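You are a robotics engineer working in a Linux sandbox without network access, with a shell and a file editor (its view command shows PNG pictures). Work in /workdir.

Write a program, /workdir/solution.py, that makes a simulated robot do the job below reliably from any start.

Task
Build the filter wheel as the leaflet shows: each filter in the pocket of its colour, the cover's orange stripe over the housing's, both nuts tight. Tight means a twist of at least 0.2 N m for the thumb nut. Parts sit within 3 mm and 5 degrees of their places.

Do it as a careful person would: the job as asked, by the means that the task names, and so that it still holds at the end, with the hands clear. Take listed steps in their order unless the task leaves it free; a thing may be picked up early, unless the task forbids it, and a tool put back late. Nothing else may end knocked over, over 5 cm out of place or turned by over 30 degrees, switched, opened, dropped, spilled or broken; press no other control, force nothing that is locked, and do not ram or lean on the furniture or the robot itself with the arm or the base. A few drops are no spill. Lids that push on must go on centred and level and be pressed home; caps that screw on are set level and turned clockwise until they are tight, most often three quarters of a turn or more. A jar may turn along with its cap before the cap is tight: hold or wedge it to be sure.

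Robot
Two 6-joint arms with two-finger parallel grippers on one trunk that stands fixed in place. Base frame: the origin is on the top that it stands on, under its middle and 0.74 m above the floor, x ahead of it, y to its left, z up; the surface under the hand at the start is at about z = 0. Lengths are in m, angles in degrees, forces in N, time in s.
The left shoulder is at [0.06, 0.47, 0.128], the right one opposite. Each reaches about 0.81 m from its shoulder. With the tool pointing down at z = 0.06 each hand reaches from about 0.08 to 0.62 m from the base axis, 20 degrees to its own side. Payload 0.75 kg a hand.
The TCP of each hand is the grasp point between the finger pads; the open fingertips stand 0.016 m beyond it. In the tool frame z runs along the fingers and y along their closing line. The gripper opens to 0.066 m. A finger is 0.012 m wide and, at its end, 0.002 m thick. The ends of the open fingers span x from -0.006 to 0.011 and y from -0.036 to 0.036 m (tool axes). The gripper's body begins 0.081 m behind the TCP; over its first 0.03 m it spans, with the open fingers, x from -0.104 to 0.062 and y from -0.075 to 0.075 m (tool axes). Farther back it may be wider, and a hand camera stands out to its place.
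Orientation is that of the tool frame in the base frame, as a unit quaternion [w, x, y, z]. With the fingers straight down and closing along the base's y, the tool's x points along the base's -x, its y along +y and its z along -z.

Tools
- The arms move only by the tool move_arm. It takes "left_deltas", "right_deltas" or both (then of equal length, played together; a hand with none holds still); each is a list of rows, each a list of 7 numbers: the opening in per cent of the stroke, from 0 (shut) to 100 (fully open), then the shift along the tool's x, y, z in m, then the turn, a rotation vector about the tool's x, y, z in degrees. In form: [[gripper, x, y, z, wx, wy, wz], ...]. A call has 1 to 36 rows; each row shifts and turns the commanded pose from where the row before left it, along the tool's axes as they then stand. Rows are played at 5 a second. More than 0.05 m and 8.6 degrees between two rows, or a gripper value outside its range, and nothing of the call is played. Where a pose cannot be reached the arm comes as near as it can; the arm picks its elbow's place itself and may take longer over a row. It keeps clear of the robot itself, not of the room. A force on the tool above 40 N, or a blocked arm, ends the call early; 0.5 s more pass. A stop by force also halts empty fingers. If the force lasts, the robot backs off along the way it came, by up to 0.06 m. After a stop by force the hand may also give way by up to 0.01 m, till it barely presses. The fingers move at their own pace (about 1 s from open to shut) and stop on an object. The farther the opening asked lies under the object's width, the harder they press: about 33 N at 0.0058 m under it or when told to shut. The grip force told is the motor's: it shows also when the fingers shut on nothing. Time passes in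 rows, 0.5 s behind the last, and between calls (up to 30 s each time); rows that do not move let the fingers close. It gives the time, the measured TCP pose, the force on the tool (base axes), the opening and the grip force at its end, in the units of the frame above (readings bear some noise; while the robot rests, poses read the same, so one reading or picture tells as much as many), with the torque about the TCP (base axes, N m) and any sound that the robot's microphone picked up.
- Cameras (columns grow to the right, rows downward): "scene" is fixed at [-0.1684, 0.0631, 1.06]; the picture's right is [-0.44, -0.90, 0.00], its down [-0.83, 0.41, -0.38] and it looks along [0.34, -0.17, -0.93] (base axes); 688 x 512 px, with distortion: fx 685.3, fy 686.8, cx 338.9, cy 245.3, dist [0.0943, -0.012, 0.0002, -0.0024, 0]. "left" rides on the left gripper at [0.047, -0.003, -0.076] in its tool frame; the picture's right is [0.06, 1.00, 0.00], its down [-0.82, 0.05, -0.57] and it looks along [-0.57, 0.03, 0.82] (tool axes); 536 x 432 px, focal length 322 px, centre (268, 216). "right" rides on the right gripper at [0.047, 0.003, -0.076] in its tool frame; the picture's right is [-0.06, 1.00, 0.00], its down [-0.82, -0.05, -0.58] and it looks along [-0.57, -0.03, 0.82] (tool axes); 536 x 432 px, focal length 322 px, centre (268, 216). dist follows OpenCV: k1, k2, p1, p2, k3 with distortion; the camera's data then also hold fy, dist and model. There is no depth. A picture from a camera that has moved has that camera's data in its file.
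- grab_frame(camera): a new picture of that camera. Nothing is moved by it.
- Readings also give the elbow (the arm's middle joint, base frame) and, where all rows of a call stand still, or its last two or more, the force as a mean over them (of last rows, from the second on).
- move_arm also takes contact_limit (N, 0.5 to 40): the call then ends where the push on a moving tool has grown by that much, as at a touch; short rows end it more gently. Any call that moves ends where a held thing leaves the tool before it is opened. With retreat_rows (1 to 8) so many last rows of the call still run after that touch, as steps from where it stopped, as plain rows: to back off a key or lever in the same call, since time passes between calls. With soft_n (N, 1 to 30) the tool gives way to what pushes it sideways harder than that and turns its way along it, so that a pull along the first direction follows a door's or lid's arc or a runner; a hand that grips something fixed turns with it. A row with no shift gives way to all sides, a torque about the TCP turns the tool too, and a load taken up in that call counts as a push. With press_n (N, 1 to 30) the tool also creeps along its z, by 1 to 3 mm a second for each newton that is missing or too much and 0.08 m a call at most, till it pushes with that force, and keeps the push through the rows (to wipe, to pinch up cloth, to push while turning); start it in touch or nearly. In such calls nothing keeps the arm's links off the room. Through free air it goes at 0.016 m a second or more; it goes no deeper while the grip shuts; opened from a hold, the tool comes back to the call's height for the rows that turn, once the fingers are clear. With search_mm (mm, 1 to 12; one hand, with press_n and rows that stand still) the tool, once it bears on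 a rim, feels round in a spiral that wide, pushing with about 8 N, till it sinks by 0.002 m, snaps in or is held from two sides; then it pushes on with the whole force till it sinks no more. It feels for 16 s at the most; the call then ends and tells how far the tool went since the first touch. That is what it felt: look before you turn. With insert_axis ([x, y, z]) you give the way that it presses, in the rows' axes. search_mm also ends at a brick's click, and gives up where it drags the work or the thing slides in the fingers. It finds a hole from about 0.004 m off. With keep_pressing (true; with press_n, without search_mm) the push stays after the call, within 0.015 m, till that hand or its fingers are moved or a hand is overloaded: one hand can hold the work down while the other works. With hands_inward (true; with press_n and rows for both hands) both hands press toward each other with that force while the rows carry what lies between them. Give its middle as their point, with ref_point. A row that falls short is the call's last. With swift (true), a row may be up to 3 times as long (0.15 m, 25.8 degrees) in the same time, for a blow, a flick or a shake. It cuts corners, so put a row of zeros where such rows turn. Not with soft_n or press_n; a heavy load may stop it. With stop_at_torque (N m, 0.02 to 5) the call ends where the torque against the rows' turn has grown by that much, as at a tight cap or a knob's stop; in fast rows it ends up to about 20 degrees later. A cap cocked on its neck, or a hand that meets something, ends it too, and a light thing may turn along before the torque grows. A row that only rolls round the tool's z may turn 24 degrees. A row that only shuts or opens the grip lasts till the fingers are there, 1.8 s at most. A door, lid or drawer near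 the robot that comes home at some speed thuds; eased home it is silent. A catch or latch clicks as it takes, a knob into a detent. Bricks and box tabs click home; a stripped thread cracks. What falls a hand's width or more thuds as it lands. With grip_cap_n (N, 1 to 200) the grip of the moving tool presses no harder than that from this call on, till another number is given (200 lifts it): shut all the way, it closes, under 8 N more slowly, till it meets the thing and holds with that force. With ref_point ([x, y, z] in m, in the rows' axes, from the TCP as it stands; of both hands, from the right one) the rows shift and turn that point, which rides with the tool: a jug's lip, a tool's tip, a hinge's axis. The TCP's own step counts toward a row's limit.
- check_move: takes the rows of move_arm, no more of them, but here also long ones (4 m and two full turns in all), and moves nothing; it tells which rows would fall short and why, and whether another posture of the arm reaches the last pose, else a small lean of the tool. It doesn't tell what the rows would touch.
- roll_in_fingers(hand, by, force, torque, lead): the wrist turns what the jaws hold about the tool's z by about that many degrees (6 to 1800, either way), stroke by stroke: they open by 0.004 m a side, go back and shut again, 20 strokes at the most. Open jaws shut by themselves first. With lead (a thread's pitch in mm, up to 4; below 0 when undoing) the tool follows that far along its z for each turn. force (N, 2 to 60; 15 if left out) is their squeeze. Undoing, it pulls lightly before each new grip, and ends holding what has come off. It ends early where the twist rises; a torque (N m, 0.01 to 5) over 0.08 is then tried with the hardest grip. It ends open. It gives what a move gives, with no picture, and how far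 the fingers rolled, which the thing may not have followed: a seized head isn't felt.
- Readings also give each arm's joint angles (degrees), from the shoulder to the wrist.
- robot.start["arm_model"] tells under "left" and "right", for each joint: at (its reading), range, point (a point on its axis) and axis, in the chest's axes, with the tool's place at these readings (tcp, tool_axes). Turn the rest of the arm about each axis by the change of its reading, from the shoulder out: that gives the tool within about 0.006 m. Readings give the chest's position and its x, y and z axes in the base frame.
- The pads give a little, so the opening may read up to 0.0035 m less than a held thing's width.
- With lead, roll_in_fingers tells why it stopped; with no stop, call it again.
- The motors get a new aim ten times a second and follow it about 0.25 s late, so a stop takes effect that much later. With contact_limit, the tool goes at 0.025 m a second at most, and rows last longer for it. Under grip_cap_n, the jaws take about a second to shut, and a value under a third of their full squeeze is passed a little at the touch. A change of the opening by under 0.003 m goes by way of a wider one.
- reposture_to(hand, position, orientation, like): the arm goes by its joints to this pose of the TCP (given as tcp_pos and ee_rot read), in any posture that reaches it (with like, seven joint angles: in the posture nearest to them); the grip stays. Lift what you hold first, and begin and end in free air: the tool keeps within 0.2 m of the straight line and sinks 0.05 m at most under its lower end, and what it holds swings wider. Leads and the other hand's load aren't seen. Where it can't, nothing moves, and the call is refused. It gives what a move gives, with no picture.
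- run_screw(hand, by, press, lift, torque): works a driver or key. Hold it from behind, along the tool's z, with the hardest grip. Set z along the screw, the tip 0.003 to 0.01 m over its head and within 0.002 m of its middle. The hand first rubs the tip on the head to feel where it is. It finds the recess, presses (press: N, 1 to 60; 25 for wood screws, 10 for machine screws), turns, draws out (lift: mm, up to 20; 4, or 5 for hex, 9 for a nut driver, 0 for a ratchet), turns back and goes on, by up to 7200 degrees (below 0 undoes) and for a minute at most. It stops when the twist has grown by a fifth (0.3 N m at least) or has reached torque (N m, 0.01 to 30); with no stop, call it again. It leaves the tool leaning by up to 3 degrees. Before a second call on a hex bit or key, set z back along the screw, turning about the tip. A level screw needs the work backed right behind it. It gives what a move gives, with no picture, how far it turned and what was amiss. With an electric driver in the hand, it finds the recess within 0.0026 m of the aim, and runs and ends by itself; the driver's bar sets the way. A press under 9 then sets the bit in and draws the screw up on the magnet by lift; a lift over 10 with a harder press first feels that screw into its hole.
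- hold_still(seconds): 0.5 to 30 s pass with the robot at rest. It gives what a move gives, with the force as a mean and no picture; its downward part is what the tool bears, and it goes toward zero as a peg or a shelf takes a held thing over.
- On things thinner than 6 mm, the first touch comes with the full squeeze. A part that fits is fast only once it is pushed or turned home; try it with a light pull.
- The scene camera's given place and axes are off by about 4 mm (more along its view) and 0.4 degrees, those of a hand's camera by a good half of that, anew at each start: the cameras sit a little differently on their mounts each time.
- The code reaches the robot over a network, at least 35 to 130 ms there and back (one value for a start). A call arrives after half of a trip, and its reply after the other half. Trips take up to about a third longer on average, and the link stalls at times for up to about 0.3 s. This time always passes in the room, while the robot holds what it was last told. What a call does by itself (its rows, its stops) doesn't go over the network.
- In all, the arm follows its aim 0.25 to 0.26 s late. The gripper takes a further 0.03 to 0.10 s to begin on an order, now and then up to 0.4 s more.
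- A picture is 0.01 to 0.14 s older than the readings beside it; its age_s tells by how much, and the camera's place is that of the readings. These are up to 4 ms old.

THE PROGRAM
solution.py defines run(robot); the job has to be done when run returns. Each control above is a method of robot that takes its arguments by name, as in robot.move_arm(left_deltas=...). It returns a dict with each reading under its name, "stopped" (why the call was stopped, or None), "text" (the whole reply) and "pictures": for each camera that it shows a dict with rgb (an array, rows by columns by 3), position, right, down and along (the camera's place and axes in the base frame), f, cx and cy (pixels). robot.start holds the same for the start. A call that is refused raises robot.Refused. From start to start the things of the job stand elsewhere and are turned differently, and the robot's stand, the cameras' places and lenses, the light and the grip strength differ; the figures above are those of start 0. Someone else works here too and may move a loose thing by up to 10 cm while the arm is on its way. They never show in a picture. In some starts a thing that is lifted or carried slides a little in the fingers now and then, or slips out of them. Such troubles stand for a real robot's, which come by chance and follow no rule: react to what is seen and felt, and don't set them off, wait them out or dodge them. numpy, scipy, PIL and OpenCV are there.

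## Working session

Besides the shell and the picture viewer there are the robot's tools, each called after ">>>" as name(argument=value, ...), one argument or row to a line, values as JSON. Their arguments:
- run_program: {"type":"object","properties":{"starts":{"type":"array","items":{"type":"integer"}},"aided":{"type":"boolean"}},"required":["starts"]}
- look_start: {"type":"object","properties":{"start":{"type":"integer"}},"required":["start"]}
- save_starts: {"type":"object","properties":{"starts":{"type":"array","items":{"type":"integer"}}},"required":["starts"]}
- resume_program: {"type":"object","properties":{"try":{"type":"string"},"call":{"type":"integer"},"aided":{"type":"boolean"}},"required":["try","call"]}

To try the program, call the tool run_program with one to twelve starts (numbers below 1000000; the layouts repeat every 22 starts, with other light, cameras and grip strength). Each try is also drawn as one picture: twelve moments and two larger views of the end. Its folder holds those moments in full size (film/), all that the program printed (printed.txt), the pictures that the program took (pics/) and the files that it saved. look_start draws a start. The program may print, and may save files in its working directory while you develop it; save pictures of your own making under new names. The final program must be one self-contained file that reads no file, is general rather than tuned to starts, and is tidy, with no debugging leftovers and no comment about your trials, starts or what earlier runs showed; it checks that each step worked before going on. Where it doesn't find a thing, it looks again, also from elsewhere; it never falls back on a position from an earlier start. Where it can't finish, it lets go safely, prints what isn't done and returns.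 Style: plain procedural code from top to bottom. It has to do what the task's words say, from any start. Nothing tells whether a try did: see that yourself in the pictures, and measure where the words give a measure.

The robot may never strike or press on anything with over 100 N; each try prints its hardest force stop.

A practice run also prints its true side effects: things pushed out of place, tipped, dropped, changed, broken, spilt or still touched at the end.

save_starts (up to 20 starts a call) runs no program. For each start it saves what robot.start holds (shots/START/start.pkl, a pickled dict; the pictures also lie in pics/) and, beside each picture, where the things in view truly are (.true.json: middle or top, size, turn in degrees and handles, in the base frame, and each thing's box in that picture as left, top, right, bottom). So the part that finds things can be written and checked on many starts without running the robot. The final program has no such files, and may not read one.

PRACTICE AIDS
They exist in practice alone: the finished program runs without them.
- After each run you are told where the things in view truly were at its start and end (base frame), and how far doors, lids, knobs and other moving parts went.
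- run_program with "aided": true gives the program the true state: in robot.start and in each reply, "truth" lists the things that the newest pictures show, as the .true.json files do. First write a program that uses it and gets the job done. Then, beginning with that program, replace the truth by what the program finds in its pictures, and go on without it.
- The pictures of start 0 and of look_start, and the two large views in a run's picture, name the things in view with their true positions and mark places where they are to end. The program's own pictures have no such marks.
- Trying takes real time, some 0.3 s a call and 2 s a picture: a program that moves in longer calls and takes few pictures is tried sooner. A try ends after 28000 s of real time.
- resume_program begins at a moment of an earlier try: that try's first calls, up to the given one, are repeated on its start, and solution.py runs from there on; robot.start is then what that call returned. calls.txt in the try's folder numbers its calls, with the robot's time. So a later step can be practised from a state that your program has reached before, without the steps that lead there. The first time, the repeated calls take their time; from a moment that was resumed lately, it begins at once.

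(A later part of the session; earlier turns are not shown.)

```bash
cd /workdir; cat src/7_grips.py src/8_handling.py src/9_run.py; cat dev/tail.py
```

```text
# ---------------------------------------------------------------- choosing a grip

def hull_of(name):
    """Points round the foot and the top of a part, in its own frame."""
    x, radius, top, _ = GRIPS[kind_of(name)]
    if name == "cover":
        return np.vstack([square_outline(HOUSING_HALF, PLATE_TOP)[:, :3], ring_points(x, 0, top, radius)])
    outer = OUTER_RADIUS[kind_of(name)]
    return np.vstack([ring_points(0, 0, 0, outer, 40), ring_points(0, 0, DISC_TOP, outer, 40), ring_points(x, 0, top, radius)])


def obstacles(place):
    """Points on the edges of all that stands on the table, but for the loose part at this place."""
    housing = [square_outline(HOUSING_HALF, HOUSING_TOP)[:, :3], ring_points(0, 0, HOUSING_TOP, BORE, 60)]
    housing += [ring_points(x, y, STUD_TOP, 3, 4) for x, y in STUDS] + [ring_points(0, y, 6, 12) for y in (-90, 90)]
    points = [apply(housing_pose(), np.vstack(housing))] + [ring_points(0, 0, z, radius) for z, radius in POST]
    points += [ring_points(*arm.shoulder[:2], z, radius, 60) for arm in job.arms.values() for z, radius in ARM_FOOT]
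    points += [apply(where, hull_of(name)) for name, where in job.loose + job.built if where is not place]
    return np.vstack(points)


def room_for_hand(grasp, opening, points):
    """How far the open hand, and the camera's line of sight to the fingertips, keep from the points."""
    x, y, z = apply(inverse(grasp), points).T
    rise = np.clip(FINGERTIP - z, 0, 110)
    back = np.where(rise > 90, 108, 2 + 0.36 * rise)
    return np.max([x - 16 - 0.5 * rise, -x - back, np.abs(y) - opening / 2 - 2 - 0.45 * rise, 4 * (z - FINGERTIP)], 0).min()


def wide_opening(name):
    return 2 * GRIPS[kind_of(name)][1] + 15


def grasp_pose(name, place, yaw, lean):
    """The tool's pose for taking the part. A nut is held on the wrist's axis, all else mid-pad."""
    x, _, _, tips = GRIPS[kind_of(name)]
    tip_to_tool = pose(place=(0 if name == "nut" else -2.5, 0, -FINGERTIP))
    return pointing_down(apply(place, (x, 0, tips)), yaw) @ nudge((0, 0, 0, 0, lean, 0)) @ tip_to_tool


def turned_to(name, place, yaw):
    """Filters and nuts are round, so their frame may be turned to the hand's yaw."""
    return place @ level(0, 0, 0, wrap(yaw - yaw_of(place))) if kind_of(name) in ("filter", "nut") else place


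def choose_grip(name, place, seat, hands=HANDS):
    """The easiest way for one arm to take the part from its place to the seat, or None."""
    kind, points, best = kind_of(name), obstacles(place), None
    turns = {"filter": (0, 15, -15, 30, -30), "nut": (0, 45, -45, 90, -90, 180)}.get(kind, (0,))
    for lean in (0,) if kind == "nut" else (0, 8, -8, 15, -15):
        for yaw in np.arange(0, 360, 10) * DEG:
            lying = turned_to(name, place, yaw)
            grasp = grasp_pose(name, lying, yaw, lean * DEG)
            cost = 2 * abs(lean) + 4 * max(0, 12 - room_for_hand(grasp, wide_opening(name), points))
            cost += sum(20 * max(0, np.cos(yaw - failed)) ** 3 for failed in job.failed_yaws)
            if kind == "cover":
                cost += 12 * (1 + np.cos(yaw - yaw_of(place)))
            for hand in hands:
                for turn in turns:
                    aimed = seat @ level(0, 0, 0, turn * DEG)
                    release = aimed @ inverse(lying) @ grasp
                    total = cost + abs(turn) / 15 + strain(hand, raised(grasp, 60)) + strain(hand, raised(release, 40))
                    if total < (best.cost if best else np.inf):
                        best = SimpleNamespace(cost=total, hand=hand, yaw=yaw, lean=lean * DEG, seat=aimed)
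    return best


def handover_spot(name, place):
    """A free spot on the table that both arms reach."""
    points, best_room, best = obstacles(place), 15, None
    for x in range(110, 400, 15):
        for y in range(-120, 121, 15):
            where = level(x, y, 0, yaw_of(place))
            above = raised(grasp_pose(name, where, 0, 0), 75)
            room = np.linalg.norm(points[:, :2] - (x, y), axis=1).min() - OUTER_RADIUS[kind_of(name)]
            room = min(room, 45) - abs(y) / 30 - x / 60
            if room > best_room and apart(where, housing_pose()) > 100 and all(strain(hand, above) < 5 for hand in HANDS):
                best_room, best = room, where
    if best is None:
        raise Stuck(f"no arm can take the {title_of(name)} to its place")
    return best
# ---------------------------------------------------------------- picking and placing
# An arm's load has the part's name, its pose in the tool frame, and the place it was taken from.

def holds(hand, name):
    width = 2 * GRIPS[kind_of(name)][1]
    return width - 7 < read_opening(hand) < width + 3


def lift_clear(hand, height=60):
    shift_up(hand, height, 10)


def let_go(hand, name):
    set_opening(hand, wide_opening(name))
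    job.arms[hand].load = None
    lift_clear(hand)


def approach(name, place, grip):
    """Brings the open hand right over the part. Gives the part's pose, or None if it wasn't as expected."""
    hand = grip.hand
    job.arms[hand].opening = wide_opening(name) if place[2, 3] > 8 else STROKE
    if not travel(hand, raised(grasp_pose(name, place, grip.yaw, grip.lean), 65)):
        return None
    found = locate(hand, name, place)
    forget(name, place)
    if not found:
        return None
    lying = turned_to(name, found.pose, grip.yaw)
    if apart(lying, place) > 25 or kind_of(name) in ("disc", "cover") and abs(wrap(yaw_of(lying) - yaw_of(place))) > 8 * DEG:
        remember(name, lying)
        return None
    job.arms[hand].opening = wide_opening(name)
    settle(hand, raised(grasp_pose(name, lying, grip.yaw, grip.lean), 25), 1.5)
    found = best_fit(look(hand), name, [lying], (3, 2, 2, 2))
    if not found:
        return None
    remember(name, found.pose)
    return turned_to(name, found.pose, grip.yaw) if apart(found.pose, lying) < 8 else None


def pick_up(name, place, grip):
    """Takes the part off the table. Tells whether the hand now holds it."""
    hand, lying = grip.hand, approach(name, place, grip)
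    if lying is None:
        return False
    grasp = grasp_pose(name, lying, grip.yaw, grip.lean)
    settle(hand, raised(grasp, 25), 0.9)
    shift_up(hand, grasp[2, 3] - tool_pose(hand)[2, 3], contact_limit=15)
    if tool_pose(hand)[2, 3] > grasp[2, 3] + 4:
        lift_clear(hand)
        return False
    set_opening(hand, 0)
    forget(name, lying)
    job.arms[hand].load = SimpleNamespace(name=name, pose=inverse(tool_pose(hand)) @ lying, origin=lying)
    if holds(hand, name):
        lift_clear(hand, 50)
    if not holds(hand, name):
        let_go(hand, name)
        remember(name, lying)
    return job.arms[hand].load is not None


def check_load(hand):
    """Measures how the part sits in the fingers. Gives the picture, or None if the part is gone."""
    load = job.arms[hand].load
    if not holds(hand, load.name):
        return None
    view, tool = look(hand), tool_pose(hand)
    found = best_fit(view, load.name, [tool @ load.pose], (3, 3, 4, 3))
    if found:
        load.pose = inverse(tool) @ found.pose
    blank_out(view, project(view, apply(tool @ load.pose, hull_of(load.name))))
    return view


def disc_in(view):
    """The pose of the disc on its shaft, where it has a little play to turn."""
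    index = [name for name, _ in job.built].index("disc")
    for name, place in job.built[index + 1:]:
        blank_out(view, project(view, apply(place, hull_of(name)[40:])), 2)
    found = fit(view, job.built[index][1], disc_outline, (1.0, 1.0, 0.3, 2.5), reaches=(6, 4, 3, 2))
    if found.count > 50:
        job.built[index] = "disc", found.pose
    return job.built[index][1]


def pocket_pose(disc, colour):
    """The seat of a filter, turned so that the fingers close along the circle of the pockets."""
    return disc @ level(*pocket_place(colour), SEATS["filter"][0] - SEATS["disc"][0], POCKETS[colour] * DEG)


def set_down(hand, seat, on_table):
    """Lines the load up over the seat and lowers it till it bears. Tells whether it went all the way."""
    load = job.arms[hand].load
    _, gap, slack = SEATS[kind_of(load.name)]
    travel(hand, raised(seat, gap + 20) @ inverse(load.pose), CARRY_HEIGHT + (20 if load.name == "cover" else 0))
    for attempt in range(5):
        if holds(hand, load.name):
            settle(hand, raised(seat, gap) @ inverse(load.pose), 1.2)
        view = check_load(hand)
        if view is None:
            return False
        if load.name in POCKETS and not on_table:
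            seat = level(*pocket_pose(disc_in(view), load.name)[:3, 3], yaw_of(seat))
        aside = level(0, 0, 0, attempt * 2 * np.pi / 3)[:2, 0] * (attempt > 1)
        settle(hand, raised(seat, gap) @ level(*aside) @ inverse(load.pose), 0.6)
        if not holds(hand, load.name):
            return False
        shift_up(hand, seat[2, 3] - 3.5 - (tool_pose(hand) @ load.pose)[2, 3], 3, contact_limit=18)
        if check_load(hand) is None:
            return False
        reached = tool_pose(hand) @ load.pose
        if on_table or reached[2, 3] < seat[2, 3] + slack and tilt_of(reached) < 6 * DEG:
            return True
        lift_clear(hand, gap + 8)
    return False


def sits_well(hand, name, seat):
    """Looks whether the part that was just let go lies on its seat. Gives its pose, or None."""
    view = look(hand)
    if name in POCKETS:
        blank = SimpleNamespace(**vars(view))
        blank_out(blank, project(view, apply(seat, hull_of(name)[40:])), 2)
        seat = level(*pocket_pose(disc_in(blank), name)[:3, 3], yaw_of(seat))
        found = fit(view, seat, lambda eye: seated_filter_outline(eye, name), (2, 0.2, 0.3, 1))
    else:
        found = fit(view, seat, model_of(name), (2, 3, 2, 3))
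    miss = difference(seat, found.pose)
    good = found.share > 0.4 and np.linalg.norm(miss[:2]) < 2.5 and abs(miss[2]) < SEATS[kind_of(name)][2] + 1
    return found.pose if good and np.linalg.norm(miss[3:]) < 4.5 * DEG else None


def put_back(hand):
    """Returns the load, if there still is one, to the table where it came from."""
    load = job.arms[hand].load
    if holds(hand, load.name):
        origin = level(*load.origin[:2, 3], 0, yaw_of(load.origin))
        if load.origin[2, 3] > 8:
            origin = handover_spot(load.name, origin)
        if set_down(hand, origin, True):
            remember(load.name, origin)
    let_go(hand, load.name)


def install(name, seat):
    """Fetches the part and puts it on the seat, starting over where a step fails. Gives the hand that did it."""
    job.failed_yaws = []
    for _ in range(12):
        search(name)
        grips = [(choose_grip(name, place, seat), place) for place in places_of(name)]
        grip, place = min(grips, key=lambda entry: entry[0].cost if entry[0] else np.inf)
        handover = grip is None
        if handover:
            grip = choose_grip(name, place, handover_spot(name, place))
        if grip is None:
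            forget(name, place)
        elif not pick_up(name, place, grip):
            job.failed_yaws.append(grip.yaw)
        elif not set_down(grip.hand, grip.seat, handover):
            put_back(grip.hand)
        else:
            let_go(grip.hand, name)
            reached = None if handover else sits_well(grip.hand, name, grip.seat)
            if reached is not None:
                job.built.append((name, reached))
                job.wanted.remove(name)
                return grip.hand
            remember(name, grip.seat)
    raise Stuck(f"the {title_of(name)} would not go into its place")


# ---------------------------------------------------------------- the thumb nuts

def roll(hand, degrees, step, **options):
    """Turns the tool clockwise and follows the thread. Tells whether it went all the way."""
    aim, count = job.arms[hand].aim, int(np.ceil(degrees / step))
    angles = degrees * np.arange(1, count + 1) / count
    rows = [[0, 0, 0, PITCH * degrees / count / 360 / 1000, 0, 0, degrees / count]] * count
    job.reply = job.robot.move_arm(**{hand + "_deltas": rows}, **options)
    job.arms[hand].aim = read_pose(hand) if job.reply["stopped"] else aim @ level(0, 0, PITCH * degrees / 360, angles[-1] * DEG)
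    return not job.reply["stopped"]


def regrip(hand, nut):
    """Winds the open hand back over the nut and takes hold of it again. Tells whether it has it."""
    arm, facing_out = job.arms[hand], bearing(hand, nut[:3, 3])
    above = raised(grasp_pose("nut", nut, facing_out + STROKE_TURN / 2 * DEG, 0), 18)
    arm.opening = wide_opening("nut")
    back = STROKE_TURN / 2 - twist(hand, tool_pose(hand)) / DEG
    count = int(abs(back) / 22) + 1
    job.reply = job.robot.move_arm(**{hand + "_deltas": [[100 * arm.opening / STROKE, 0, 0, 0, 0, 0, -back / count]] * count})
    arm.aim = read_pose(hand) if job.reply["stopped"] else arm.aim @ level(0, 0, 0, -back * DEG)
    settle(hand, above, 1.0)
    shift_up(hand, above[2, 3] - 18 - tool_pose(hand)[2, 3], contact_limit=18)
    set_opening(hand, 0)
    return holds(hand, "nut")


def twist_felt(hand):
    return job.reply[hand + "_torque"][2]


def tighten(hand, stud):
    """Screws the nut on this stud down, stroke by stroke, till it resists with more than the twist asked for."""
    height, turned = SEATS["nut"][0], 0
    for _ in range(16):
        if not regrip(hand, level(*stud[:2, 3], max(height - PITCH * turned / 360, COVER_NUT))):
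            let_go(hand, "nut")
            return False
        before = twist(hand, tool_pose(hand))
        free = roll(hand, STROKE_TURN - 30, 10, stop_at_torque=0.15)
        turned += (before - twist(hand, tool_pose(hand))) / DEG
        for _ in range(0 if free else 8):
            roll(hand, 3, 1.5)
            if twist_felt(hand) > TIGHT + 0.13:
                let_go(hand, "nut")
                return True
        set_opening(hand, wide_opening("nut"))
        lift_clear(hand, 22)
    return False
# ---------------------------------------------------------------- the job

def prepare(robot):
    job.robot, job.reply = robot, robot.start
    job.errors = np.zeros(15)
    job.doubt = np.diag(np.r_[np.tile([0.7, 0.7, 0.7, 2, 2, 2], 2) * DEG, 10, 10, 0.5 * DEG]) ** 2
    job.arms = {hand: describe_arm(robot.start, hand) for hand in HANDS}
    job.loose, job.built, job.failed_yaws = [], [], []
    job.wanted = ["housing", "disc", *POCKETS, "cover", "nut", "nut"]


def find_housing():
    for hand in HANDS:
        park(hand)
        find_mount(hand)
    search("housing")
    place = places_of("housing")[0]
    job.errors[12:] = *place[:2, 3], yaw_of(place)
    forget("housing", place)
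    job.wanted.remove("housing")
    for hand in reversed(HANDS):
        calibrate(hand)


def build():
    find_housing()
    install("disc", raised(housing_pose(), SEATS["disc"][0]))
    for colour in POCKETS:
        install(colour, pocket_pose(job.built[0][1], colour))
    install("cover", raised(housing_pose(), SEATS["cover"][0]))
    for x, y in STUDS:
        stud = housing_pose() @ level(x, y, SEATS["nut"][0], np.arctan2(-y, -x))
        if not tighten(install("nut", stud), stud):
            raise Stuck("a nut did not get tight")


def run(robot):
    prepare(robot)
    try:
        build()
        print("The filter wheel is built.")
    except (Stuck, robot.Refused) as trouble:
        print(f"Not finished: {trouble}. Still to do: {', '.join(job.wanted)}.")
    for hand in HANDS:
        park(hand)


# ======================= development harness =======================
import pickle as _pk, os as _os, time as _time, traceback as _tb
np.set_printoptions(precision=2, suppress=True, linewidth=200)
_LOG = []
class _Proxy:
    def __init__(s, robot):
        s._r = robot; s.start = robot.start; s.Refused = robot.Refused; s.n = 0; s.last = robot.start
        s.old = []
        if robot.start['clock'] > 0:
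            import glob
            run, n = open('/workdir/dev/resume.txt').read().split(); run = glob.glob(f'/workdir/runs/{run}*')[0]
            s.start = _pk.load(open(run + '/start.pkl', 'rb')); f = open(run + '/log.pkl', 'rb'); s.old = [_pk.load(f) for _ in range(int(n))]
        _pk.dump(s.start, open('start.pkl', 'wb')); s.f = open('log.pkl', 'wb'); s.t = open('trace.txt', 'w')
    def __getattr__(s, name):
        def call(**kw):
            try:
                if s.n < len(s.old):
                    assert s.old[s.n][0] == name, ('diverged', s.n, name, s.old[s.n][0])
                    r = s.old[s.n][2]
                    if isinstance(r, str): raise s.Refused(r)
                else: r = getattr(s._r, name)(**kw)
            except s.Refused as e:
                s.n += 1; _pk.dump((name, kw, str(e)), s.f); s.f.flush(); note('REFUSED', name, str(e)[:300]); raise
            s.n += 1; _pk.dump((name, kw, r), s.f); s.f.flush()
            if 'truth' in r and r['truth']: s.truth = r['truth']
            if r.get('stopped') or name not in ('move_arm', 'grab_frame', 'check_move') or 'out of reach' in r['text'] and name != 'check_move':
                note('   >', name, r.get('stopped'), '|', ' / '.join(l for l in r['text'].split('\n') if not l.startswith(('left_', 'right_', 'chest', 'left joints', 'right joints')))[:400])
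            return r
        return call
def note(*a):
    r = job.robot; print(f'[{r.n}]', *a, file=r.t, flush=True)
_fit0 = fit
DRAW = {}
def fit(view, frame, model, leeway, expected=None, reaches=(8, 5, 3, 2, 2)):
    f = _fit0(view, frame, model, leeway, expected, reaches)
    import sys
    who = sys._getframe(1).f_code.co_name
    d = difference(frame if expected is None else expected, f.pose)
    if hasattr(job, 'robot'):
        if who not in ('best_fit', '<listcomp>', 'spot_striped'): note('  fit', who, f'n={f.count} share={f.share:.2f}', 'at', f.pose[:3, 3], f'yaw={yaw_of(f.pose)/DEG:.1f} tilt={tilt_of(f.pose)/DEG:.1f}', 'moved', d[:3], d[3:] / DEG, 'sd', np.sqrt(np.diag(f.covariance))[:3])
        if DRAW.get('on'): DRAW.setdefault('fits', []).append((job.robot.n, who, view.image, view.free.copy(), _draw_points(view, f.pose, model))); DRAW.setdefault('raw', []).append((job.robot.n, who, SimpleNamespace(**vars(view)), f.pose))
    return f
def _draw_points(view, frame, model):
    o, px, nr = in_picture(view, frame, model)
    if len(o) == 0: return px, np.zeros(0)
    t, s = find_edges(view, px, nr, o[:, 9:], 2)
    return px, np.where(s > 2.5, np.abs(((t - px) * nr).sum(1)), -1)
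_settle0 = settle
def settle(hand, goal, tolerance):
    n = job.robot.n; ok = _settle0(hand, goal, tolerance); d = difference(goal, tool_pose(hand))
    note('  settle', hand, ok, 'calls', job.robot.n - n, 'goal', goal[:3, 3], 'miss', d[:3], d[3:] / DEG)
    return ok
def _brief(a):
    if isinstance(a, np.ndarray) and a.shape == (4, 4): return f'<{a[0,3]:.1f} {a[1,3]:.1f} {a[2,3]:.1f} y{yaw_of(a)/DEG:.1f} t{tilt_of(a)/DEG:.1f}>'
    if isinstance(a, SimpleNamespace):
        if hasattr(a, 'image'): return 'view'
        if hasattr(a, 'share'): return f'fit{_brief(a.pose)} n={a.count} s={a.share:.2f}'
        if hasattr(a, 'cost'): return f'grip({a.hand} cost={a.cost:.1f} yaw={a.yaw/DEG:.0f} lean={a.lean/DEG:.0f} seat={_brief(a.seat)})'
        return '..'
    if isinstance(a, (list, tuple)): return '[' + ' '.join(_brief(b) for b in a) + ']'
    if isinstance(a, (float, np.floating)): return f'{a:.2f}'
    return str(a)
def _state(hand):
    arm = job.arms[hand]; t = tool_pose(hand); r = job.reply
    return f'tool{_brief(t)} op={read_opening(hand):.1f} F={r[hand+"_force"]} Tz={r[hand+"_torque"][2]}' + (f' held={arm.load.pose[:3,3]} part{_brief(t @ arm.load.pose)}' if arm.load else '')
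def _wrap(name, before=False, extra=None):
    f0 = globals()[name]
    def f(*a, **k):
        if before and hasattr(job, 'arms'): note('##', name, _brief(a), f't={job.reply.get("clock")}')
        r = f0(*a, **k)
        if hasattr(job, 'arms'): note('=', name, _brief(a), '->', _brief(r), extra(*a) if extra else '')
        return r
    globals()[name] = f
for _n in ('install', 'tighten', 'put_back', 'calibrate'): _wrap(_n, True)
for _n in ('choose_grip', 'handover_spot', 'best_fit', 'pick_up', 'set_down', 'sits_well', 'find_mount', 'spot_disc') :
    if _n in globals() and _n != 'spot_disc': _wrap(_n)
for _n in ('shift_up', 'check_load', 'roll', 'regrip', 'set_opening'): _wrap(_n, False, lambda h, *a: _state(h))
_wrap('survey', False, lambda *a: _brief(job.loose))
_wrap('learn_offsets', False, lambda *a: f'{_brief(housing_pose())} {job.errors[:12]/DEG}')
_run0 = run
def run(robot):
    try: _run0(robot if type(robot).__name__ == 'Fake' else _Proxy(robot))
    except Exception: print(_tb.format_exc()); note(_tb.format_exc())
    print('calls', job.robot.n, 'clock', job.reply.get('clock'), 'cpu', round(_time.process_time(), 1))
```

```bash
cd /workdir; cat src/x_chk.py; ls runs; cat dev/tr.sh; cat dev/replay.py; ls runs/019*/; nproc; free -g
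```

```text
def run(robot):
    job.robot, job.reply = robot, robot.start
    job.errors = np.zeros(15)
    job.arms = {hand: describe_arm(robot.start, hand) for hand in HANDS}
    for hand in HANDS: park(hand)
    shown=set()
    def chk(hand,p,tw,lean):
        yaw=bearing(hand,np.array(p))+tw*DEG
        g=pointing_down((p[0],p[1],8),yaw)@nudge((0,0,0,0,lean*DEG,0))@pose(place=(-2.5,0,-FINGERTIP))
        fr=as_read(hand,route(hand,tool_pose(hand),raised(g,60),105)+[g])
        fr=fr[:-3:3]+fr[-3:]
        rows=[];a=job.arms[hand].aim
        for f in fr:
            d=difference(a,f);rows.append([65,*(d[:3]/1000).tolist(),*(d[3:]/DEG).tolist()]);a=f
        r=robot.check_move(**{hand+'_deltas':rows})
        import re
        key=re.sub(r'[0-9.]+','N',r['text'])
        if key not in shown and len(shown)<5: shown.add(key);note(len(rows),{k:v for k,v in r.items() if k!='pictures'})
        return r['text'],len(rows)
    def sym(t):
        t,n=t
        return '.' if 'short' not in t else ('X' if f'row {n}' in t else 'o')
    for r in (110,125,140,160,190):
        for lean in (0,8,-8,15):
            p=(60+r*.5,-470+r*.866,0)
            note('base',r,lean,''.join(sym(chk('right',p,tw,lean)) for tw in range(-150,151,30)))
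    for hand,p in (('left',(15,90,0)),('left',(82,18,0)),('right',(82,18,0)),('left',(83,-58,0)),('left',(-3,200,0)),('left',(110,0,0)),('left',(160,23,0)),('left',(140,23,0))):
        note(hand,p,''.join(sym(chk(hand,p,tw,0)) for tw in range(-150,151,30)))
002_start1
004_start0
005_start0
006_start0
007_start0
008_start0
009_start0
010_start0
011_start0
012_start0
013_start0
014_start0
015_start1100
015_start1101
015_start1102
015_start1103
015_start1104
015_start1105
015_start1106
015_start1107
015_start1108
015_start1109
015_start1110
016_start1111
016_start1112
016_start1113
016_start1114
016_start1115
016_start1116
016_start1117
016_start1118
016_start1119
016_start1120
016_start1121
018_start1101
018_start1102
019_start1101
#!/bin/bash
# tr.sh RUN from to [grep pattern] : compact trace
awk -v a=${2:-0} -v b=${3:-99999} '{n=substr($1,2)+0; if($1 !~ /^\[[0-9]+\]$/ || (n>=a && n<=b)) print}' runs/$1*/trace.txt | grep -E "${4:-.}" | sed -E 's/\[view ([a-z]+) \[.*\]\] ->/\1 ->/; s/ sd \[.*//; s/-> None tool/tool/; s/= //; s/ +/ /g; s/move_arm None \| clock: [0-9.]+ \/ //; s/approached as far as the arm can: //' | cut -c1-${W:-190}
"""replay.py RUN [solution file] : re-runs a solution against a logged run; draws the fits into view/fits"""
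import sys, pickle, os, numpy as np, cv2, importlib.util, glob
def load(run):
    run=glob.glob(f'/workdir/runs/{run}*')[0]
    L=[];f=open(run+'/log.pkl','rb')
    while True:
        try: L.append(pickle.load(f))
        except EOFError: break
    return run,pickle.load(open(run+'/start.pkl','rb')),L
class Done(BaseException): pass
class Fake:
    class Refused(Exception): pass
    def __init__(s,start,L,stop): s.start=start;s.L=L;s.n=0;s.t=open('/tmp/trace.txt','w');s.stop=stop;s.truth=start.get('truth')
    def __getattr__(s,name):
        def call(**kw):
            if s.n>=min(len(s.L),s.stop) or s.L[s.n][0]!=name: print('replay ends at',s.n,name); raise Done
            r=s.L[s.n][2];s.n+=1
            if isinstance(r,str): raise s.Refused(r)
            if r.get('truth'): s.truth=r['truth']
            return r
        return call
def follow(run,path):
    """replays even when the number of settle moves differs"""
    run,start,L=load(run);m=module(path);m.DRAW['on']=True
    class Fake_(Fake):
        def __getattr__(s,name):
            def call(**kw):
                if s.n>=len(s.L): raise Done
                if name=='grab_frame':
                    while s.L[s.n][0]!='grab_frame': m.job.reply=s.L[s.n][2]; s.n+=1
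                elif s.L[s.n][0]=='grab_frame': return m.job.reply
                s.n+=1;return s.L[s.n-1][2]
            return call
    Fake_.__name__='Fake';f=Fake_(start,L,10**9)
    def settle(hand,goal,tolerance=0):
        while f.L[f.n][0]=='move_arm' and len(list(f.L[f.n][1].values())[0])==6 and 'contact_limit' not in f.L[f.n][1]: m.job.reply=f.L[f.n][2];f.n+=1
        return True
    m.settle=settle
    try: m.run(f)
    except Done: pass
    return m
def module(path):
    spec=importlib.util.spec_from_file_location('sol',path);m=importlib.util.module_from_spec(spec);spec.loader.exec_module(m);return m
def replay(run,path=None,stop=10**9):
    run,start,L=load(run);m=module(path or run+'/solution.py');m.DRAW['on']=True
    try: m.run(Fake(start,L,stop))
    except Done: pass
    return m
def drawfit(f,s=2,gam=.65):
    n,who,img,free,(px,res)=f
    im=cv2.resize((255*(np.clip(img,0,255)[...,::-1]/255)**gam*(.7+.3*free[...,None])).astype(np.uint8),None,fx=s,fy=s,interpolation=cv2.INTER_CUBIC)
    for p,r in zip(px,res): cv2.circle(im,tuple(int(a) for a in np.round(((p+.5)*s-.5)*8)),11,(255,80,0) if r<0 else (0,220,0) if r<.9 else (0,0,255),-1,cv2.LINE_AA,3)
    cv2.putText(im,f'{n} {who}',(8,30),0,1,(0,0,255),2);return im
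def sheet(ims,out='/workdir/view/a.png',cols=3,w=660):
    ims=[cv2.resize(i,(w,int(w*432/536)),interpolation=cv2.INTER_AREA) for i in ims]
    while len(ims)%cols: ims.append(ims[0]*0)
    cv2.imwrite(out,np.vstack([np.hstack(ims[i:i+cols]) for i in range(0,len(ims),cols)]))
if __name__=='__main__':
    want=[int(a) for a in sys.argv[2:] if a.isdigit()];path=[a for a in sys.argv[2:] if a.endswith('.py')]
    m=replay(sys.argv[1],path[0] if path else None,max(want) if want else 10**9)
    ims=[drawfit(f) for f in m.DRAW.get('fits',[]) if f[0] in want]
    if ims: sheet(ims,cols=min(3,len(ims)) if len(ims)!=4 else 2,w=660 if len(ims)>4 or len(ims)==3 else 900)
calls.txt
film
film.png
log.pkl
pics
printed.txt
solution.py
start.pkl
trace.txt
2
               total        used        free      shared  buff/cache   available
Mem:               3           0           3           0           0           3
Swap:              0           0           0
```

```bash
cd /workdir; dev/tr.sh 018_start1102 1 140 | cut -c1-260
```

```text
[2] fit find_mount n=98 share=0.98 at [-0.86 -4.78 93.24] yaw=-87.3 tilt=35.0 moved [-2.53 -0.97 3.12] [0.21 0. 0.15]
[2] find_mount [left] -> True 
[4] fit find_mount n=100 share=1.00 at [-0.24 -3.52 91.76] yaw=-93.0 tilt=35.0 moved [-2.65 -0.14 1.18] [-0.2 0.04 -0.42]
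[4] find_mount [right] -> True 
[7] survey [view] -> None [[housing <279.1 25.3 0.0 y-0.2 t0.0>] [disc <486.0 325.5 0.0 y36.0 t0.0>] [red <100.7 -313.3 0.0 y-0.0 t0.0>] [yellow <221.8 -129.4 0.0 y-0.0 t0.0>] [green <257.2 
[7] ## calibrate [right] t=11.0
[9] best_fit housing -> fit<277.6 11.7 0.4 y3.3 t1.5> n=230 s=0.90 
[9] learn_offsets [right fit<277.6 11.7 0.4 y3.3 t1.5> n=230 s=0.90] -> None <280.4 20.2 0.0 y-0.0 t0.0> [ 0. 0. 0. 0. 0. 0. -0.23 0.06 -0.08 0.43 -1.42 3.11]
[11] best_fit housing -> fit<282.0 19.3 -0.5 y-0.1 t0.3> n=250 s=0.83 
[11] learn_offsets [right fit<282.0 19.3 -0.5 y-0.1 t0.3> n=250 s=0.83] -> None <281.3 19.7 0.0 y0.1 t0.0> [ 0. 0. 0. 0. 0. 0. -0.3 -0.01 -0.04 0.53 -1.43 2.85]
[13] best_fit housing -> fit<280.8 19.1 -0.1 y-0.0 t0.4> n=235 s=0.93 
[13] learn_offsets [right fit<280.8 19.1 -0.1 y-0.0 t0.4> n=235 s=0.93] -> None <281.8 20.2 0.0 y0.1 t0.0> [ 0. 0. 0. 0. 0. 0. -0.3 0.08 -0.21 0.48 -1.46 2.79]
[15] best_fit housing -> fit<282.0 21.7 0.2 y0.1 t0.1> n=246 s=0.89 
[15] learn_offsets [right fit<282.0 21.7 0.2 y0.1 t0.1> n=246 s=0.89] -> None <282.1 20.8 0.0 y0.1 t0.0> [ 0. 0. 0. 0. 0. 0. -0.31 0.18 -0.37 0.46 -1.36 2.79]
[15] calibrate [right] -> None 
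[15] ## calibrate [left] t=38.1
[18] best_fit housing -> fit<276.4 17.4 0.9 y2.2 t0.9> n=208 s=0.87 
[18] learn_offsets [left fit<276.4 17.4 0.9 y2.2 t0.9> n=208 s=0.87] -> None <279.5 21.6 0.0 y0.3 t0.0> [-0.77 0.05 0.1 0.33 0.25 -2.4 -0.04 0.13 -0.28 0.47 -1.37 2.83]
[20] best_fit housing -> fit<280.2 22.2 -0.7 y0.4 t0.5> n=206 s=0.75 
[20] learn_offsets [left fit<280.2 22.2 -0.7 y0.4 t0.5> n=206 s=0.75] -> None <278.3 22.5 0.0 y0.4 t0.0> [-0.79 0.03 0.06 0.56 0.52 -2.43 0.12 0.17 -0.35 0.48 -1.36 2.93]
[22] best_fit housing -> fit<277.6 22.3 0.3 y0.3 t0.4> n=244 s=0.85 
[22] learn_offsets [left fit<277.6 22.3 0.3 y0.3 t0.4> n=244 s=0.85] -> None <278.1 22.4 0.0 y0.4 t0.0> [-0.74 -0.03 0.17 0.49 0.44 -2.28 0.14 0.16 -0.32 0.48 -1.36 2.9 ]
[24] best_fit housing -> fit<278.1 21.0 0.4 y0.4 t0.3> n=247 s=0.95 
[24] learn_offsets [left fit<278.1 21.0 0.4 y0.4 t0.3> n=247 s=0.95] -> None <278.3 22.2 0.0 y0.4 t0.0> [-0.79 0.06 0.07 0.5 0.55 -2.32 0.11 0.15 -0.31 0.48 -1.37 2.88]
[24] calibrate [left] -> None 
[24] ## install [disc <278.3 22.2 12.0 y0.4 t0.0>] t=71.4
[24] choose_grip [disc <486.0 325.5 0.0 y36.0 t0.0> <278.3 22.2 12.0 y0.4 t0.0>] -> grip(left cost=0.0 yaw=340 lean=0 seat=<278.3 22.2 12.0 y0.4 t0.0>) 
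[26] best_fit disc -> fit<480.5 326.3 0.6 y35.7 t0.4> n=324 s=0.98 
[29] settle left True calls 3 goal [482.86 325.41 52.88] miss [-0.87 -0.82 0.53] [-0.13 -0.04 0.06]
[30] best_fit disc -> fit<479.9 326.1 0.4 y35.7 t0.4> n=289 s=0.97 
[31] settle left True calls 1 goal [482.28 325.19 52.67] miss [ 0.66 0.55 -0.26] [ 0.09 -0.01 -0.04]
[32] shift_up [left -25.26] -> True tool<482.2 325.7 29.4 y-19.9 t0.1> op=44.9 F=[2.6, -0.8, 4.5] Tz=-0.02
[33] set_opening [left 0] tool<481.8 325.3 28.9 y-19.9 t0.2> op=29.3 F=[-0.2, 0.7, 5.8] Tz=0.01
[34] shift_up [left 50 10] -> True tool<475.7 325.8 58.3 y-19.8 t2.6> op=29.3 F=[0.2, -0.5, -9.6] Tz=0.06 held=[ 2.03 0.24 28.56] part<472.6 327.0 29.9 y35.7 t2.8>
[34] pick_up [disc <486.0 325.5 0.0 y36.0 t0.0> grip(left cost=0.0 yaw=340 lean=0 seat=<278.3 22.2 12.0 y0.4 t0.0>)] -> True 
[39] settle left True calls 4 goal [279.49 20.69 72.57] miss [ 0.86 -0.7 1.01] [ 0.01 0.36 -0.28]
[40] best_fit disc -> fit<277.5 22.2 43.2 y0.7 t1.2> n=236 s=0.99 
[40] check_load [left] -> view tool<278.4 21.0 71.6 y-54.9 t0.7> op=29.3 F=[-3.5, 6.3, -1.6] Tz=-0.04 held=[ 1.44 0.24 28.39] part<277.5 22.2 43.2 y0.7 t1.2>
[45] settle left False calls 5 goal [279.6 20.51 72.34] miss [0.42 0.47 2.12] [ 0.28 0.18 -0.12]
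[46] shift_up [left -33.40 3] -> True tool<279.5 20.5 40.6 y-54.9 t1.9> op=29.3 F=[1.1, -0.7, 5.6] Tz=-0.02 held=[ 1.44 0.24 28.39] part<278.1 22.2 12.3 y0.6 t0.4>
[47] best_fit disc -> fit<277.9 22.5 12.3 y0.5 t1.3> n=232 s=0.97 
[47] check_load [left] -> view tool<279.5 20.5 40.6 y-54.9 t1.9> op=29.3 F=[1.1, -0.7, 5.6] Tz=-0.02 held=[ 1.78 0.22 28.33] part<277.9 22.5 12.3 y0.5 t1.3>
[47] set_down [left <278.3 22.2 12.0 y0.4 t0.0> False] -> True 
[48] set_opening [left 45.00] tool<279.7 20.2 40.7 y-54.9 t1.8> op=45.2 F=[2.0, -4.9, 0.7] Tz=-0.04 held=[ 1.78 0.22 28.33] part<278.0 22.1 12.4 y0.5 t1.2>
[49] shift_up [left 60 10] -> True tool<277.6 22.7 81.4 y-55.0 t3.8> op=45.2 F=[0.8, -1.0, -5.6] Tz=0.02
[50] fit sits_well n=308 share=0.98 at [278.29 22.72 11.61] yaw=0.5 tilt=0.3 moved [-0.03 0.48 -0.39] [ 0.21 -0.16 0.08]
[50] sits_well [left disc <278.3 22.2 12.0 y0.4 t0.0>] -> <278.3 22.7 11.6 y0.5 t0.3> 
[50] install [disc <278.3 22.2 12.0 y0.4 t0.0>] -> left 
[50] ## install [red <320.3 23.1 14.4 y0.5 t0.3>] t=120.3
[50] choose_grip [red <100.7 -313.3 0.0 y-0.0 t0.0> <320.3 23.1 14.4 y0.5 t0.3>] -> grip(right cost=1.1 yaw=80 lean=0 seat=<320.3 23.1 14.4 y0.5 t0.3>) 
[53] best_fit red -> fit<103.4 -319.0 0.8 y-0.1 t0.6> n=127 s=0.87 
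[55] settle right True calls 2 goal [ 103.84 -316.56 50.06] miss [-0.62 -0.54 -0.93] [ 0.15 -0.11 -0.15]
[56] best_fit red -> fit<103.3 -318.7 0.5 y80.0 t0.4> n=142 s=0.97 
[57] settle right True calls 1 goal [ 103.76 -316.33 49.82] miss [ 0.04 -0.25 -0.4 ] [-0.05 -0.01 0.19]
[58] shift_up [right -25.40] -> True tool<104.2 -315.9 24.1 y79.8 t0.1> op=42.0 F=[1.1, 1.3, 4.9] Tz=0.07
[59] set_opening [right 0] tool<103.8 -316.6 23.6 y79.7 t0.2> op=26.5 F=[1.0, -0.6, 4.5] Tz=0.0
[60] shift_up [right 50 10] -> True tool<101.8 -323.2 67.8 y79.9 t1.4> op=26.5 F=[0.8, -0.3, -7.7] Tz=0.06 held=[ 2.08 0.03 23.06] part<101.2 -325.7 44.8 y80.2 t0.8>
[60] pick_up [red <100.7 -313.3 0.0 y-0.0 t0.0> grip(right cost=1.1 yaw=80 lean=0 seat=<320.3 23.1 14.4 y0.5 t0.3>)] -> True 
[63] settle right True calls 2 goal [322.54 22.92 57.47] miss [-0.42 -0.28 -0.11] [0.08 0.14 0.13]
[64] best_fit red -> fit<320.6 22.6 34.6 y0.4 t0.3> n=92 s=0.89 
[64] check_load [right] -> view tool<323.0 22.6 57.6 y0.1 t0.6> op=26.5 F=[0.8, 1.0, 3.6] Tz=0.04 held=[ 2.14 -0.11 22.98] part<320.6 22.6 34.6 y0.4 t0.3>
[64] fit disc_in n=166 share=0.97 at [277.92 21.93 11.82] yaw=0.6 tilt=0.2 moved [-0.37 -0.79 0.21] [-0.27 0.01 0.06]
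[65] settle right True calls 1 goal [322.38 22.29 57.57] miss [ 0.24 -0.14 1.16] [ 0.13 -0.29 -0.24]
[66] shift_up [right -22.33 3] -> True tool<322.6 21.7 38.8 y0.2 t0.9> op=26.5 F=[-2.1, -5.5, 7.6] Tz=0.0 held=[ 2.14 -0.11 22.98] part<320.3 21.9 15.9 y0.5 t0.4>
[67] best_fit red -> fit<320.1 22.0 13.0 y0.5 t0.6> n=98 s=0.92 
[67] check_load [right] -> view tool<322.6 21.7 38.8 y0.2 t0.9> op=26.5 F=[-2.1, -5.5, 7.6] Tz=0.0 held=[ 2.29 -0.06 25.88] part<320.1 22.0 13.0 y0.5 t0.6>
[67] set_down [right <320.3 23.1 14.4 y0.5 t0.3> False] -> True 
[68] set_opening [right 42.20] tool<321.8 21.2 34.5 y0.1 t0.9> op=42.1 F=[-7.1, -11.5, 2.6] Tz=-0.01 held=[ 2.29 -0.06 25.88] part<319.1 21.3 8.6 y0.3 t0.2>
[69] shift_up [right 60 10] -> True tool<319.1 18.2 73.0 y0.3 t2.7> op=42.5 F=[0.8, -0.3, -5.7] Tz=-0.01
[70] fit disc_in n=193 share=0.96 at [277.91 22.03 11.94] yaw=-1.4 tilt=0.2 moved [-0.01 0.1 0.12] [ 0.07 -0. -2. ]
[70] fit sits_well n=94 share=0.94 at [319.61 20.85 14.57] yaw=0.5 tilt=0.1 moved [-0.28 -0.12 -0.17] [-0.01 0.14 0. ]
[70] sits_well [right red <320.3 23.1 14.4 y0.5 t0.3>] -> <319.6 20.9 14.6 y0.5 t0.1> 
[70] install [red <320.3 23.1 14.4 y0.5 t0.3>] -> right 
[70] ## install [yellow <289.9 -18.2 14.7 y-73.4 t0.2>] t=157.9
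[70] choose_grip [yellow <221.8 -129.4 0.0 y-0.0 t0.0> <289.9 -18.2 14.7 y-73.4 t0.2>] -> grip(right cost=0.7 yaw=60 lean=0 seat=<289.9 -18.2 14.7 y-73.4 t0.2>) 
[72] best_fit yellow -> fit<225.6 -131.2 -2.3 y0.4 t10.5> n=130 s=0.98 
[75] settle right True calls 3 goal [ 225.73 -130. 46.84] miss [-0.71 0.07 1.11] [-0.01 0.09 -0.02]
[76] best_fit yellow -> fit<224.3 -132.6 -1.3 y59.8 t4.2> n=104 s=0.73 
[79] settle right True calls 3 goal [ 225.15 -130.86 47.94] miss [-0.26 -0.83 -0.52] [ 0.01 -0.28 -0.07]
[80] shift_up [right -25.52] -> True tool<225.2 -130.1 23.2 y60.2 t0.1> op=42.1 F=[1.9, 2.4, 4.6] Tz=0.02
[81] set_opening [right 0] tool<225.0 -130.8 22.3 y60.2 t0.1> op=26.5 F=[-0.9, -2.1, 5.0] Tz=0.03
[82] shift_up [right 50 10] -> True tool<222.6 -135.0 58.8 y60.2 t1.9> op=26.5 F=[-0.4, 0.4, -6.8] Tz=0.03 held=[ 1.86 -0.29 23.63] part<221.5 -137.5 35.3 y60.0 t2.6>
[82] pick_up [yellow <221.8 -129.4 0.0 y-0.0 t0.0> grip(right cost=0.7 yaw=60 lean=0 seat=<289.9 -18.2 14.7 y-73.4 t0.2>)] -> True 
[86] settle right True calls 3 goal [290.59 -21.7 58.1 ] miss [-0.25 -0.84 1.92] [-0.04 0.09 -0.16]
[87] best_fit yellow -> fit<288.8 -16.7 34.1 y-73.3 t3.9> n=100 s=0.98 
[87] check_load [right] -> view tool<289.9 -22.0 56.1 y-73.2 t4.4> op=26.5 F=[-1.4, -2.2, 1.2] Tz=0.06 held=[ 3.82 -0.05 22.36] part<288.8 -16.7 34.1 y-73.3 t3.9>
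[87] fit disc_in n=146 share=0.95 at [278.22 22.26 12.25] yaw=-1.4 tilt=0.1 moved [0.3 0.23 0.32] [-0. 0.04 0.02]
[92] settle right False calls 5 goal [291.36 -21.86 57.29] miss [ 1.41 -1.04 -1.22] [-0.11 0.04 -0. ]
[93] shift_up [right -24.73 3] -> True tool<293.5 -21.3 35.6 y-73.7 t0.7> op=26.5 F=[2.0, 1.4, 8.2] Tz=0.07 held=[ 3.82 -0.05 22.36] part<292.4 -17.4 13.3 y-73.8 t0.2>
[94] best_fit yellow -> fit<292.4 -17.4 13.2 y-73.8 t0.0> n=102 s=1.00 
[94] check_load [right] -> view tool<293.5 -21.3 35.6 y-73.7 t0.7> op=26.5 F=[2.0, 1.4, 8.2] Tz=0.07 held=[ 3.78 -0.09 22.38] part<292.4 -17.4 13.2 y-73.8 t0.0>
[94] set_down [right <289.9 -18.2 14.7 y-73.4 t0.2> False] -> True 
[95] set_opening [right 42.20] tool<292.5 -21.2 34.5 y-73.6 t0.5> op=42.6 F=[-3.1, -6.4, 4.6] Tz=-0.04 held=[ 3.78 -0.09 22.38] part<291.3 -17.3 12.2 y-73.8 t0.2>
[96] shift_up [right 60 10] -> True tool<288.2 -24.0 72.4 y-73.4 t2.0> op=42.3 F=[0.5, -0.3, -6.7] Tz=0.01
[97] fit disc_in n=128 share=0.97 at [278.35 22.61 11.65] yaw=-1.5 tilt=0.0 moved [ 0.12 0.36 -0.6 ] [ 0.01 0.08 -0.05]
[97] fit sits_well n=98 share=0.98 at [290.35 -17.13 14.11] yaw=-73.4 tilt=0.2 moved [-0.48 0.2 -0.23] [-0.09 0.21 0. ]
[97] sits_well [right yellow <289.9 -18.2 14.7 y-73.4 t0.2>] -> <290.4 -17.1 14.1 y-73.4 t0.2> 
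[97] install [yellow <289.9 -18.2 14.7 y-73.4 t0.2>] -> right 
[97] ## install [green <243.7 -1.2 14.3 y-145.5 t0.0>] t=206.1
[97] choose_grip [green <257.2 188.0 0.0 y-0.0 t0.0> <243.7 -1.2 14.3 y-145.5 t0.0>] -> grip(left cost=0.2 yaw=300 lean=0 seat=<243.7 -1.2 14.3 y-145.5 t0.0>) 
[100] best_fit green -> fit<253.5 185.0 -1.4 y0.1 t0.2> n=127 s=0.86 
[103] settle left True calls 3 goal [254.8 182.86 47.87] miss [ 0.87 -0.66 1.03] [ 0.08 0.18 -0.07]
[104] best_fit green -> fit<253.2 184.8 -1.2 y-60.0 t0.1> n=142 s=0.97 
[108] settle left True calls 4 goal [254.47 182.63 48.1 ] miss [-0.27 -0.58 -0.35] [ 0.01 0.13 -0.1 ]
[109] shift_up [left -25.35] -> True tool<254.1 181.8 23.7 y-59.9 t0.2> op=42.1 F=[0.6, -2.3, 4.8] Tz=-0.04
[110] set_opening [left 0] tool<254.3 181.8 22.7 y-59.9 t0.0> op=26.2 F=[0.9, -0.8, 6.5] Tz=0.03
[111] shift_up [left 50 10] -> True tool<249.8 188.6 61.7 y-60.1 t2.1> op=26.2 F=[-0.7, -0.1, -8.3] Tz=-0.01 held=[ 3.16 0.63 23.91] part<248.3 192.3 37.9 y-60.2 t2.2>
[111] pick_up [green <257.2 188.0 0.0 y-0.0 t0.0> grip(left cost=0.2 yaw=300 lean=0 seat=<243.7 -1.2 14.3 y-145.5 t0.0>)] -> True 
[115] settle left True calls 3 goal [240.83 -2.5 58.24] miss [ 0.75 -0.24 -0.16] [-0.03 -0.15 -0.2 ]
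[116] best_fit green -> fit<243.9 -0.1 34.9 y-145.3 t0.2> n=88 s=0.87 
[116] check_load [left] -> view tool<241.3 -1.9 58.4 y-145.2 t0.2> op=26.2 F=[1.2, -2.1, 3.9] Tz=-0.01 held=[ 3.25 0.05 23.49] part<243.9 -0.1 34.9 y-145.3 t0.2>
[116] fit disc_in n=143 share=0.95 at [278.75 22.4 12.16] yaw=-1.5 tilt=0.3 moved [ 0.4 -0.2 0.51] [-0.15 -0.24 -0.06]
[117] settle left True calls 1 goal [241.4 -3.18 58.24] miss [ 0.11 -0.43 0.72] [ 0.06 -0.04 -0.02]
[118] shift_up [left -22.77 3] -> True tool<240.7 -2.9 37.1 y-145.4 t0.1> op=26.2 F=[1.9, -3.5, 5.3] Tz=-0.02 held=[ 3.25 0.05 23.49] part<243.3 -1.0 13.6 y-145.5 t0.1>
[119] best_fit green -> fit<243.0 -1.2 13.3 y-145.5 t0.8> n=82 s=0.81 
[119] check_load [left] -> view tool<240.7 -2.9 37.1 y-145.4 t0.1> op=26.2 F=[1.9, -3.5, 5.3] Tz=-0.02 held=[ 2.9 0.02 23.86] part<243.0 -1.2 13.3 y-145.5 t0.8>
[119] set_down [left <243.7 -1.2 14.3 y-145.5 t0.0> False] -> True 
[120] set_opening [left 42.20] tool<240.9 -3.4 37.1 y-145.5 t0.1> op=42.5 F=[2.6, -5.8, 2.1] Tz=0.0 held=[ 2.9 0.02 23.86] part<243.3 -1.9 13.3 y-145.6 t0.8>
[121] shift_up [left 60 10] -> True tool<238.6 0.9 75.1 y-145.2 t2.3> op=42.5 F=[0.9, -0.9, -6.2] Tz=-0.02
[122] fit disc_in n=155 share=0.95 at [278.84 22.18 12.09] yaw=-2.4 tilt=0.2 moved [ 0.1 -0.22 -0.07] [ 0.06 0.06 -0.91]
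[122] fit sits_well n=86 share=0.86 at [244.14 -0.46 14.51] yaw=-145.5 tilt=0.1 moved [-0.57 -0.3 -0.18] [-0.01 0.14 0. ]
[122] sits_well [left green <243.7 -1.2 14.3 y-145.5 t0.0>] -> <244.1 -0.5 14.5 y-145.5 t0.1> 
[122] install [green <243.7 -1.2 14.3 y-145.5 t0.0>] -> left 
[122] ## install [blue <245.9 48.3 14.6 y141.6 t0.2>] t=254.5
[122] choose_grip [blue <234.2 -378.3 0.0 y-0.0 t0.0> <245.9 48.3 14.6 y141.6 t0.2>] -> grip(right cost=0.2 yaw=30 lean=0 seat=<245.9 48.3 14.6 y141.6 t0.2>) 
[124] best_fit blue -> fit<237.8 -383.1 0.7 y0.3 t1.8> n=128 s=0.89 
[125] settle right True calls 1 goal [ 239.76 -381.81 50. ] miss [-0.09 1.17 0.08] [-0.04 -0.18 0.02]
[126] best_fit blue -> fit<237.4 -382.9 0.9 y30.0 t0.5> n=138 s=0.95 
[128] settle right True calls 2 goal [ 239.53 -381.6 50.21] miss [ 0.11 -0.42 -0.35] [ 0.12 0.11 -0.27]
[129] shift_up [right -25.35] -> True tool<240.6 -381.2 25.3 y30.2 t0.2> op=41.9 F=[1.7, 0.5, 4.5] Tz=0.02
[130] set_opening [right 0] tool<239.8 -381.1 24.3 y30.1 t0.3> op=26.3 F=[-0.3, -1.3, 4.6] Tz=-0.02
[131] shift_up [right 50 10] -> True tool<234.4 -382.9 66.2 y30.3 t1.6> op=26.3 F=[-0.4, -0.4, -7.5] Tz=0.06 held=[ 2.78 -0.29 23.44] part<231.6 -384.8 42.8 y30.2 t1.0>
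[131] pick_up [blue <234.2 -378.3 0.0 y-0.0 t0.0> grip(right cost=0.2 yaw=30 lean=0 seat=<245.9 48.3 14.6 y141.6 t0.2>)] -> True 
[136] settle right True calls 3 goal [243.36 50.05 58.03] miss [-0.31 0.41 -0.64] [ 0.27 -0.39 0.01]
[137] best_fit blue -> fit<245.4 47.9 34.9 y141.6 t0.4> n=98 s=0.95 
[137] check_load [right] -> view tool<242.9 49.9 58.7 y141.7 t0.4> op=26.6 F=[0.5, 2.7, 3.3] Tz=0.01 held=[ 3.08 0.03 23.75] part<245.4 47.9 34.9 y141.6 t0.4>
[137] fit disc_in n=145 share=0.96 at [279.08 21.99 11.96] yaw=-2.3 tilt=0.2 moved [ 0.24 -0.18 -0.13] [ 0.14 -0.01 0.18]
```

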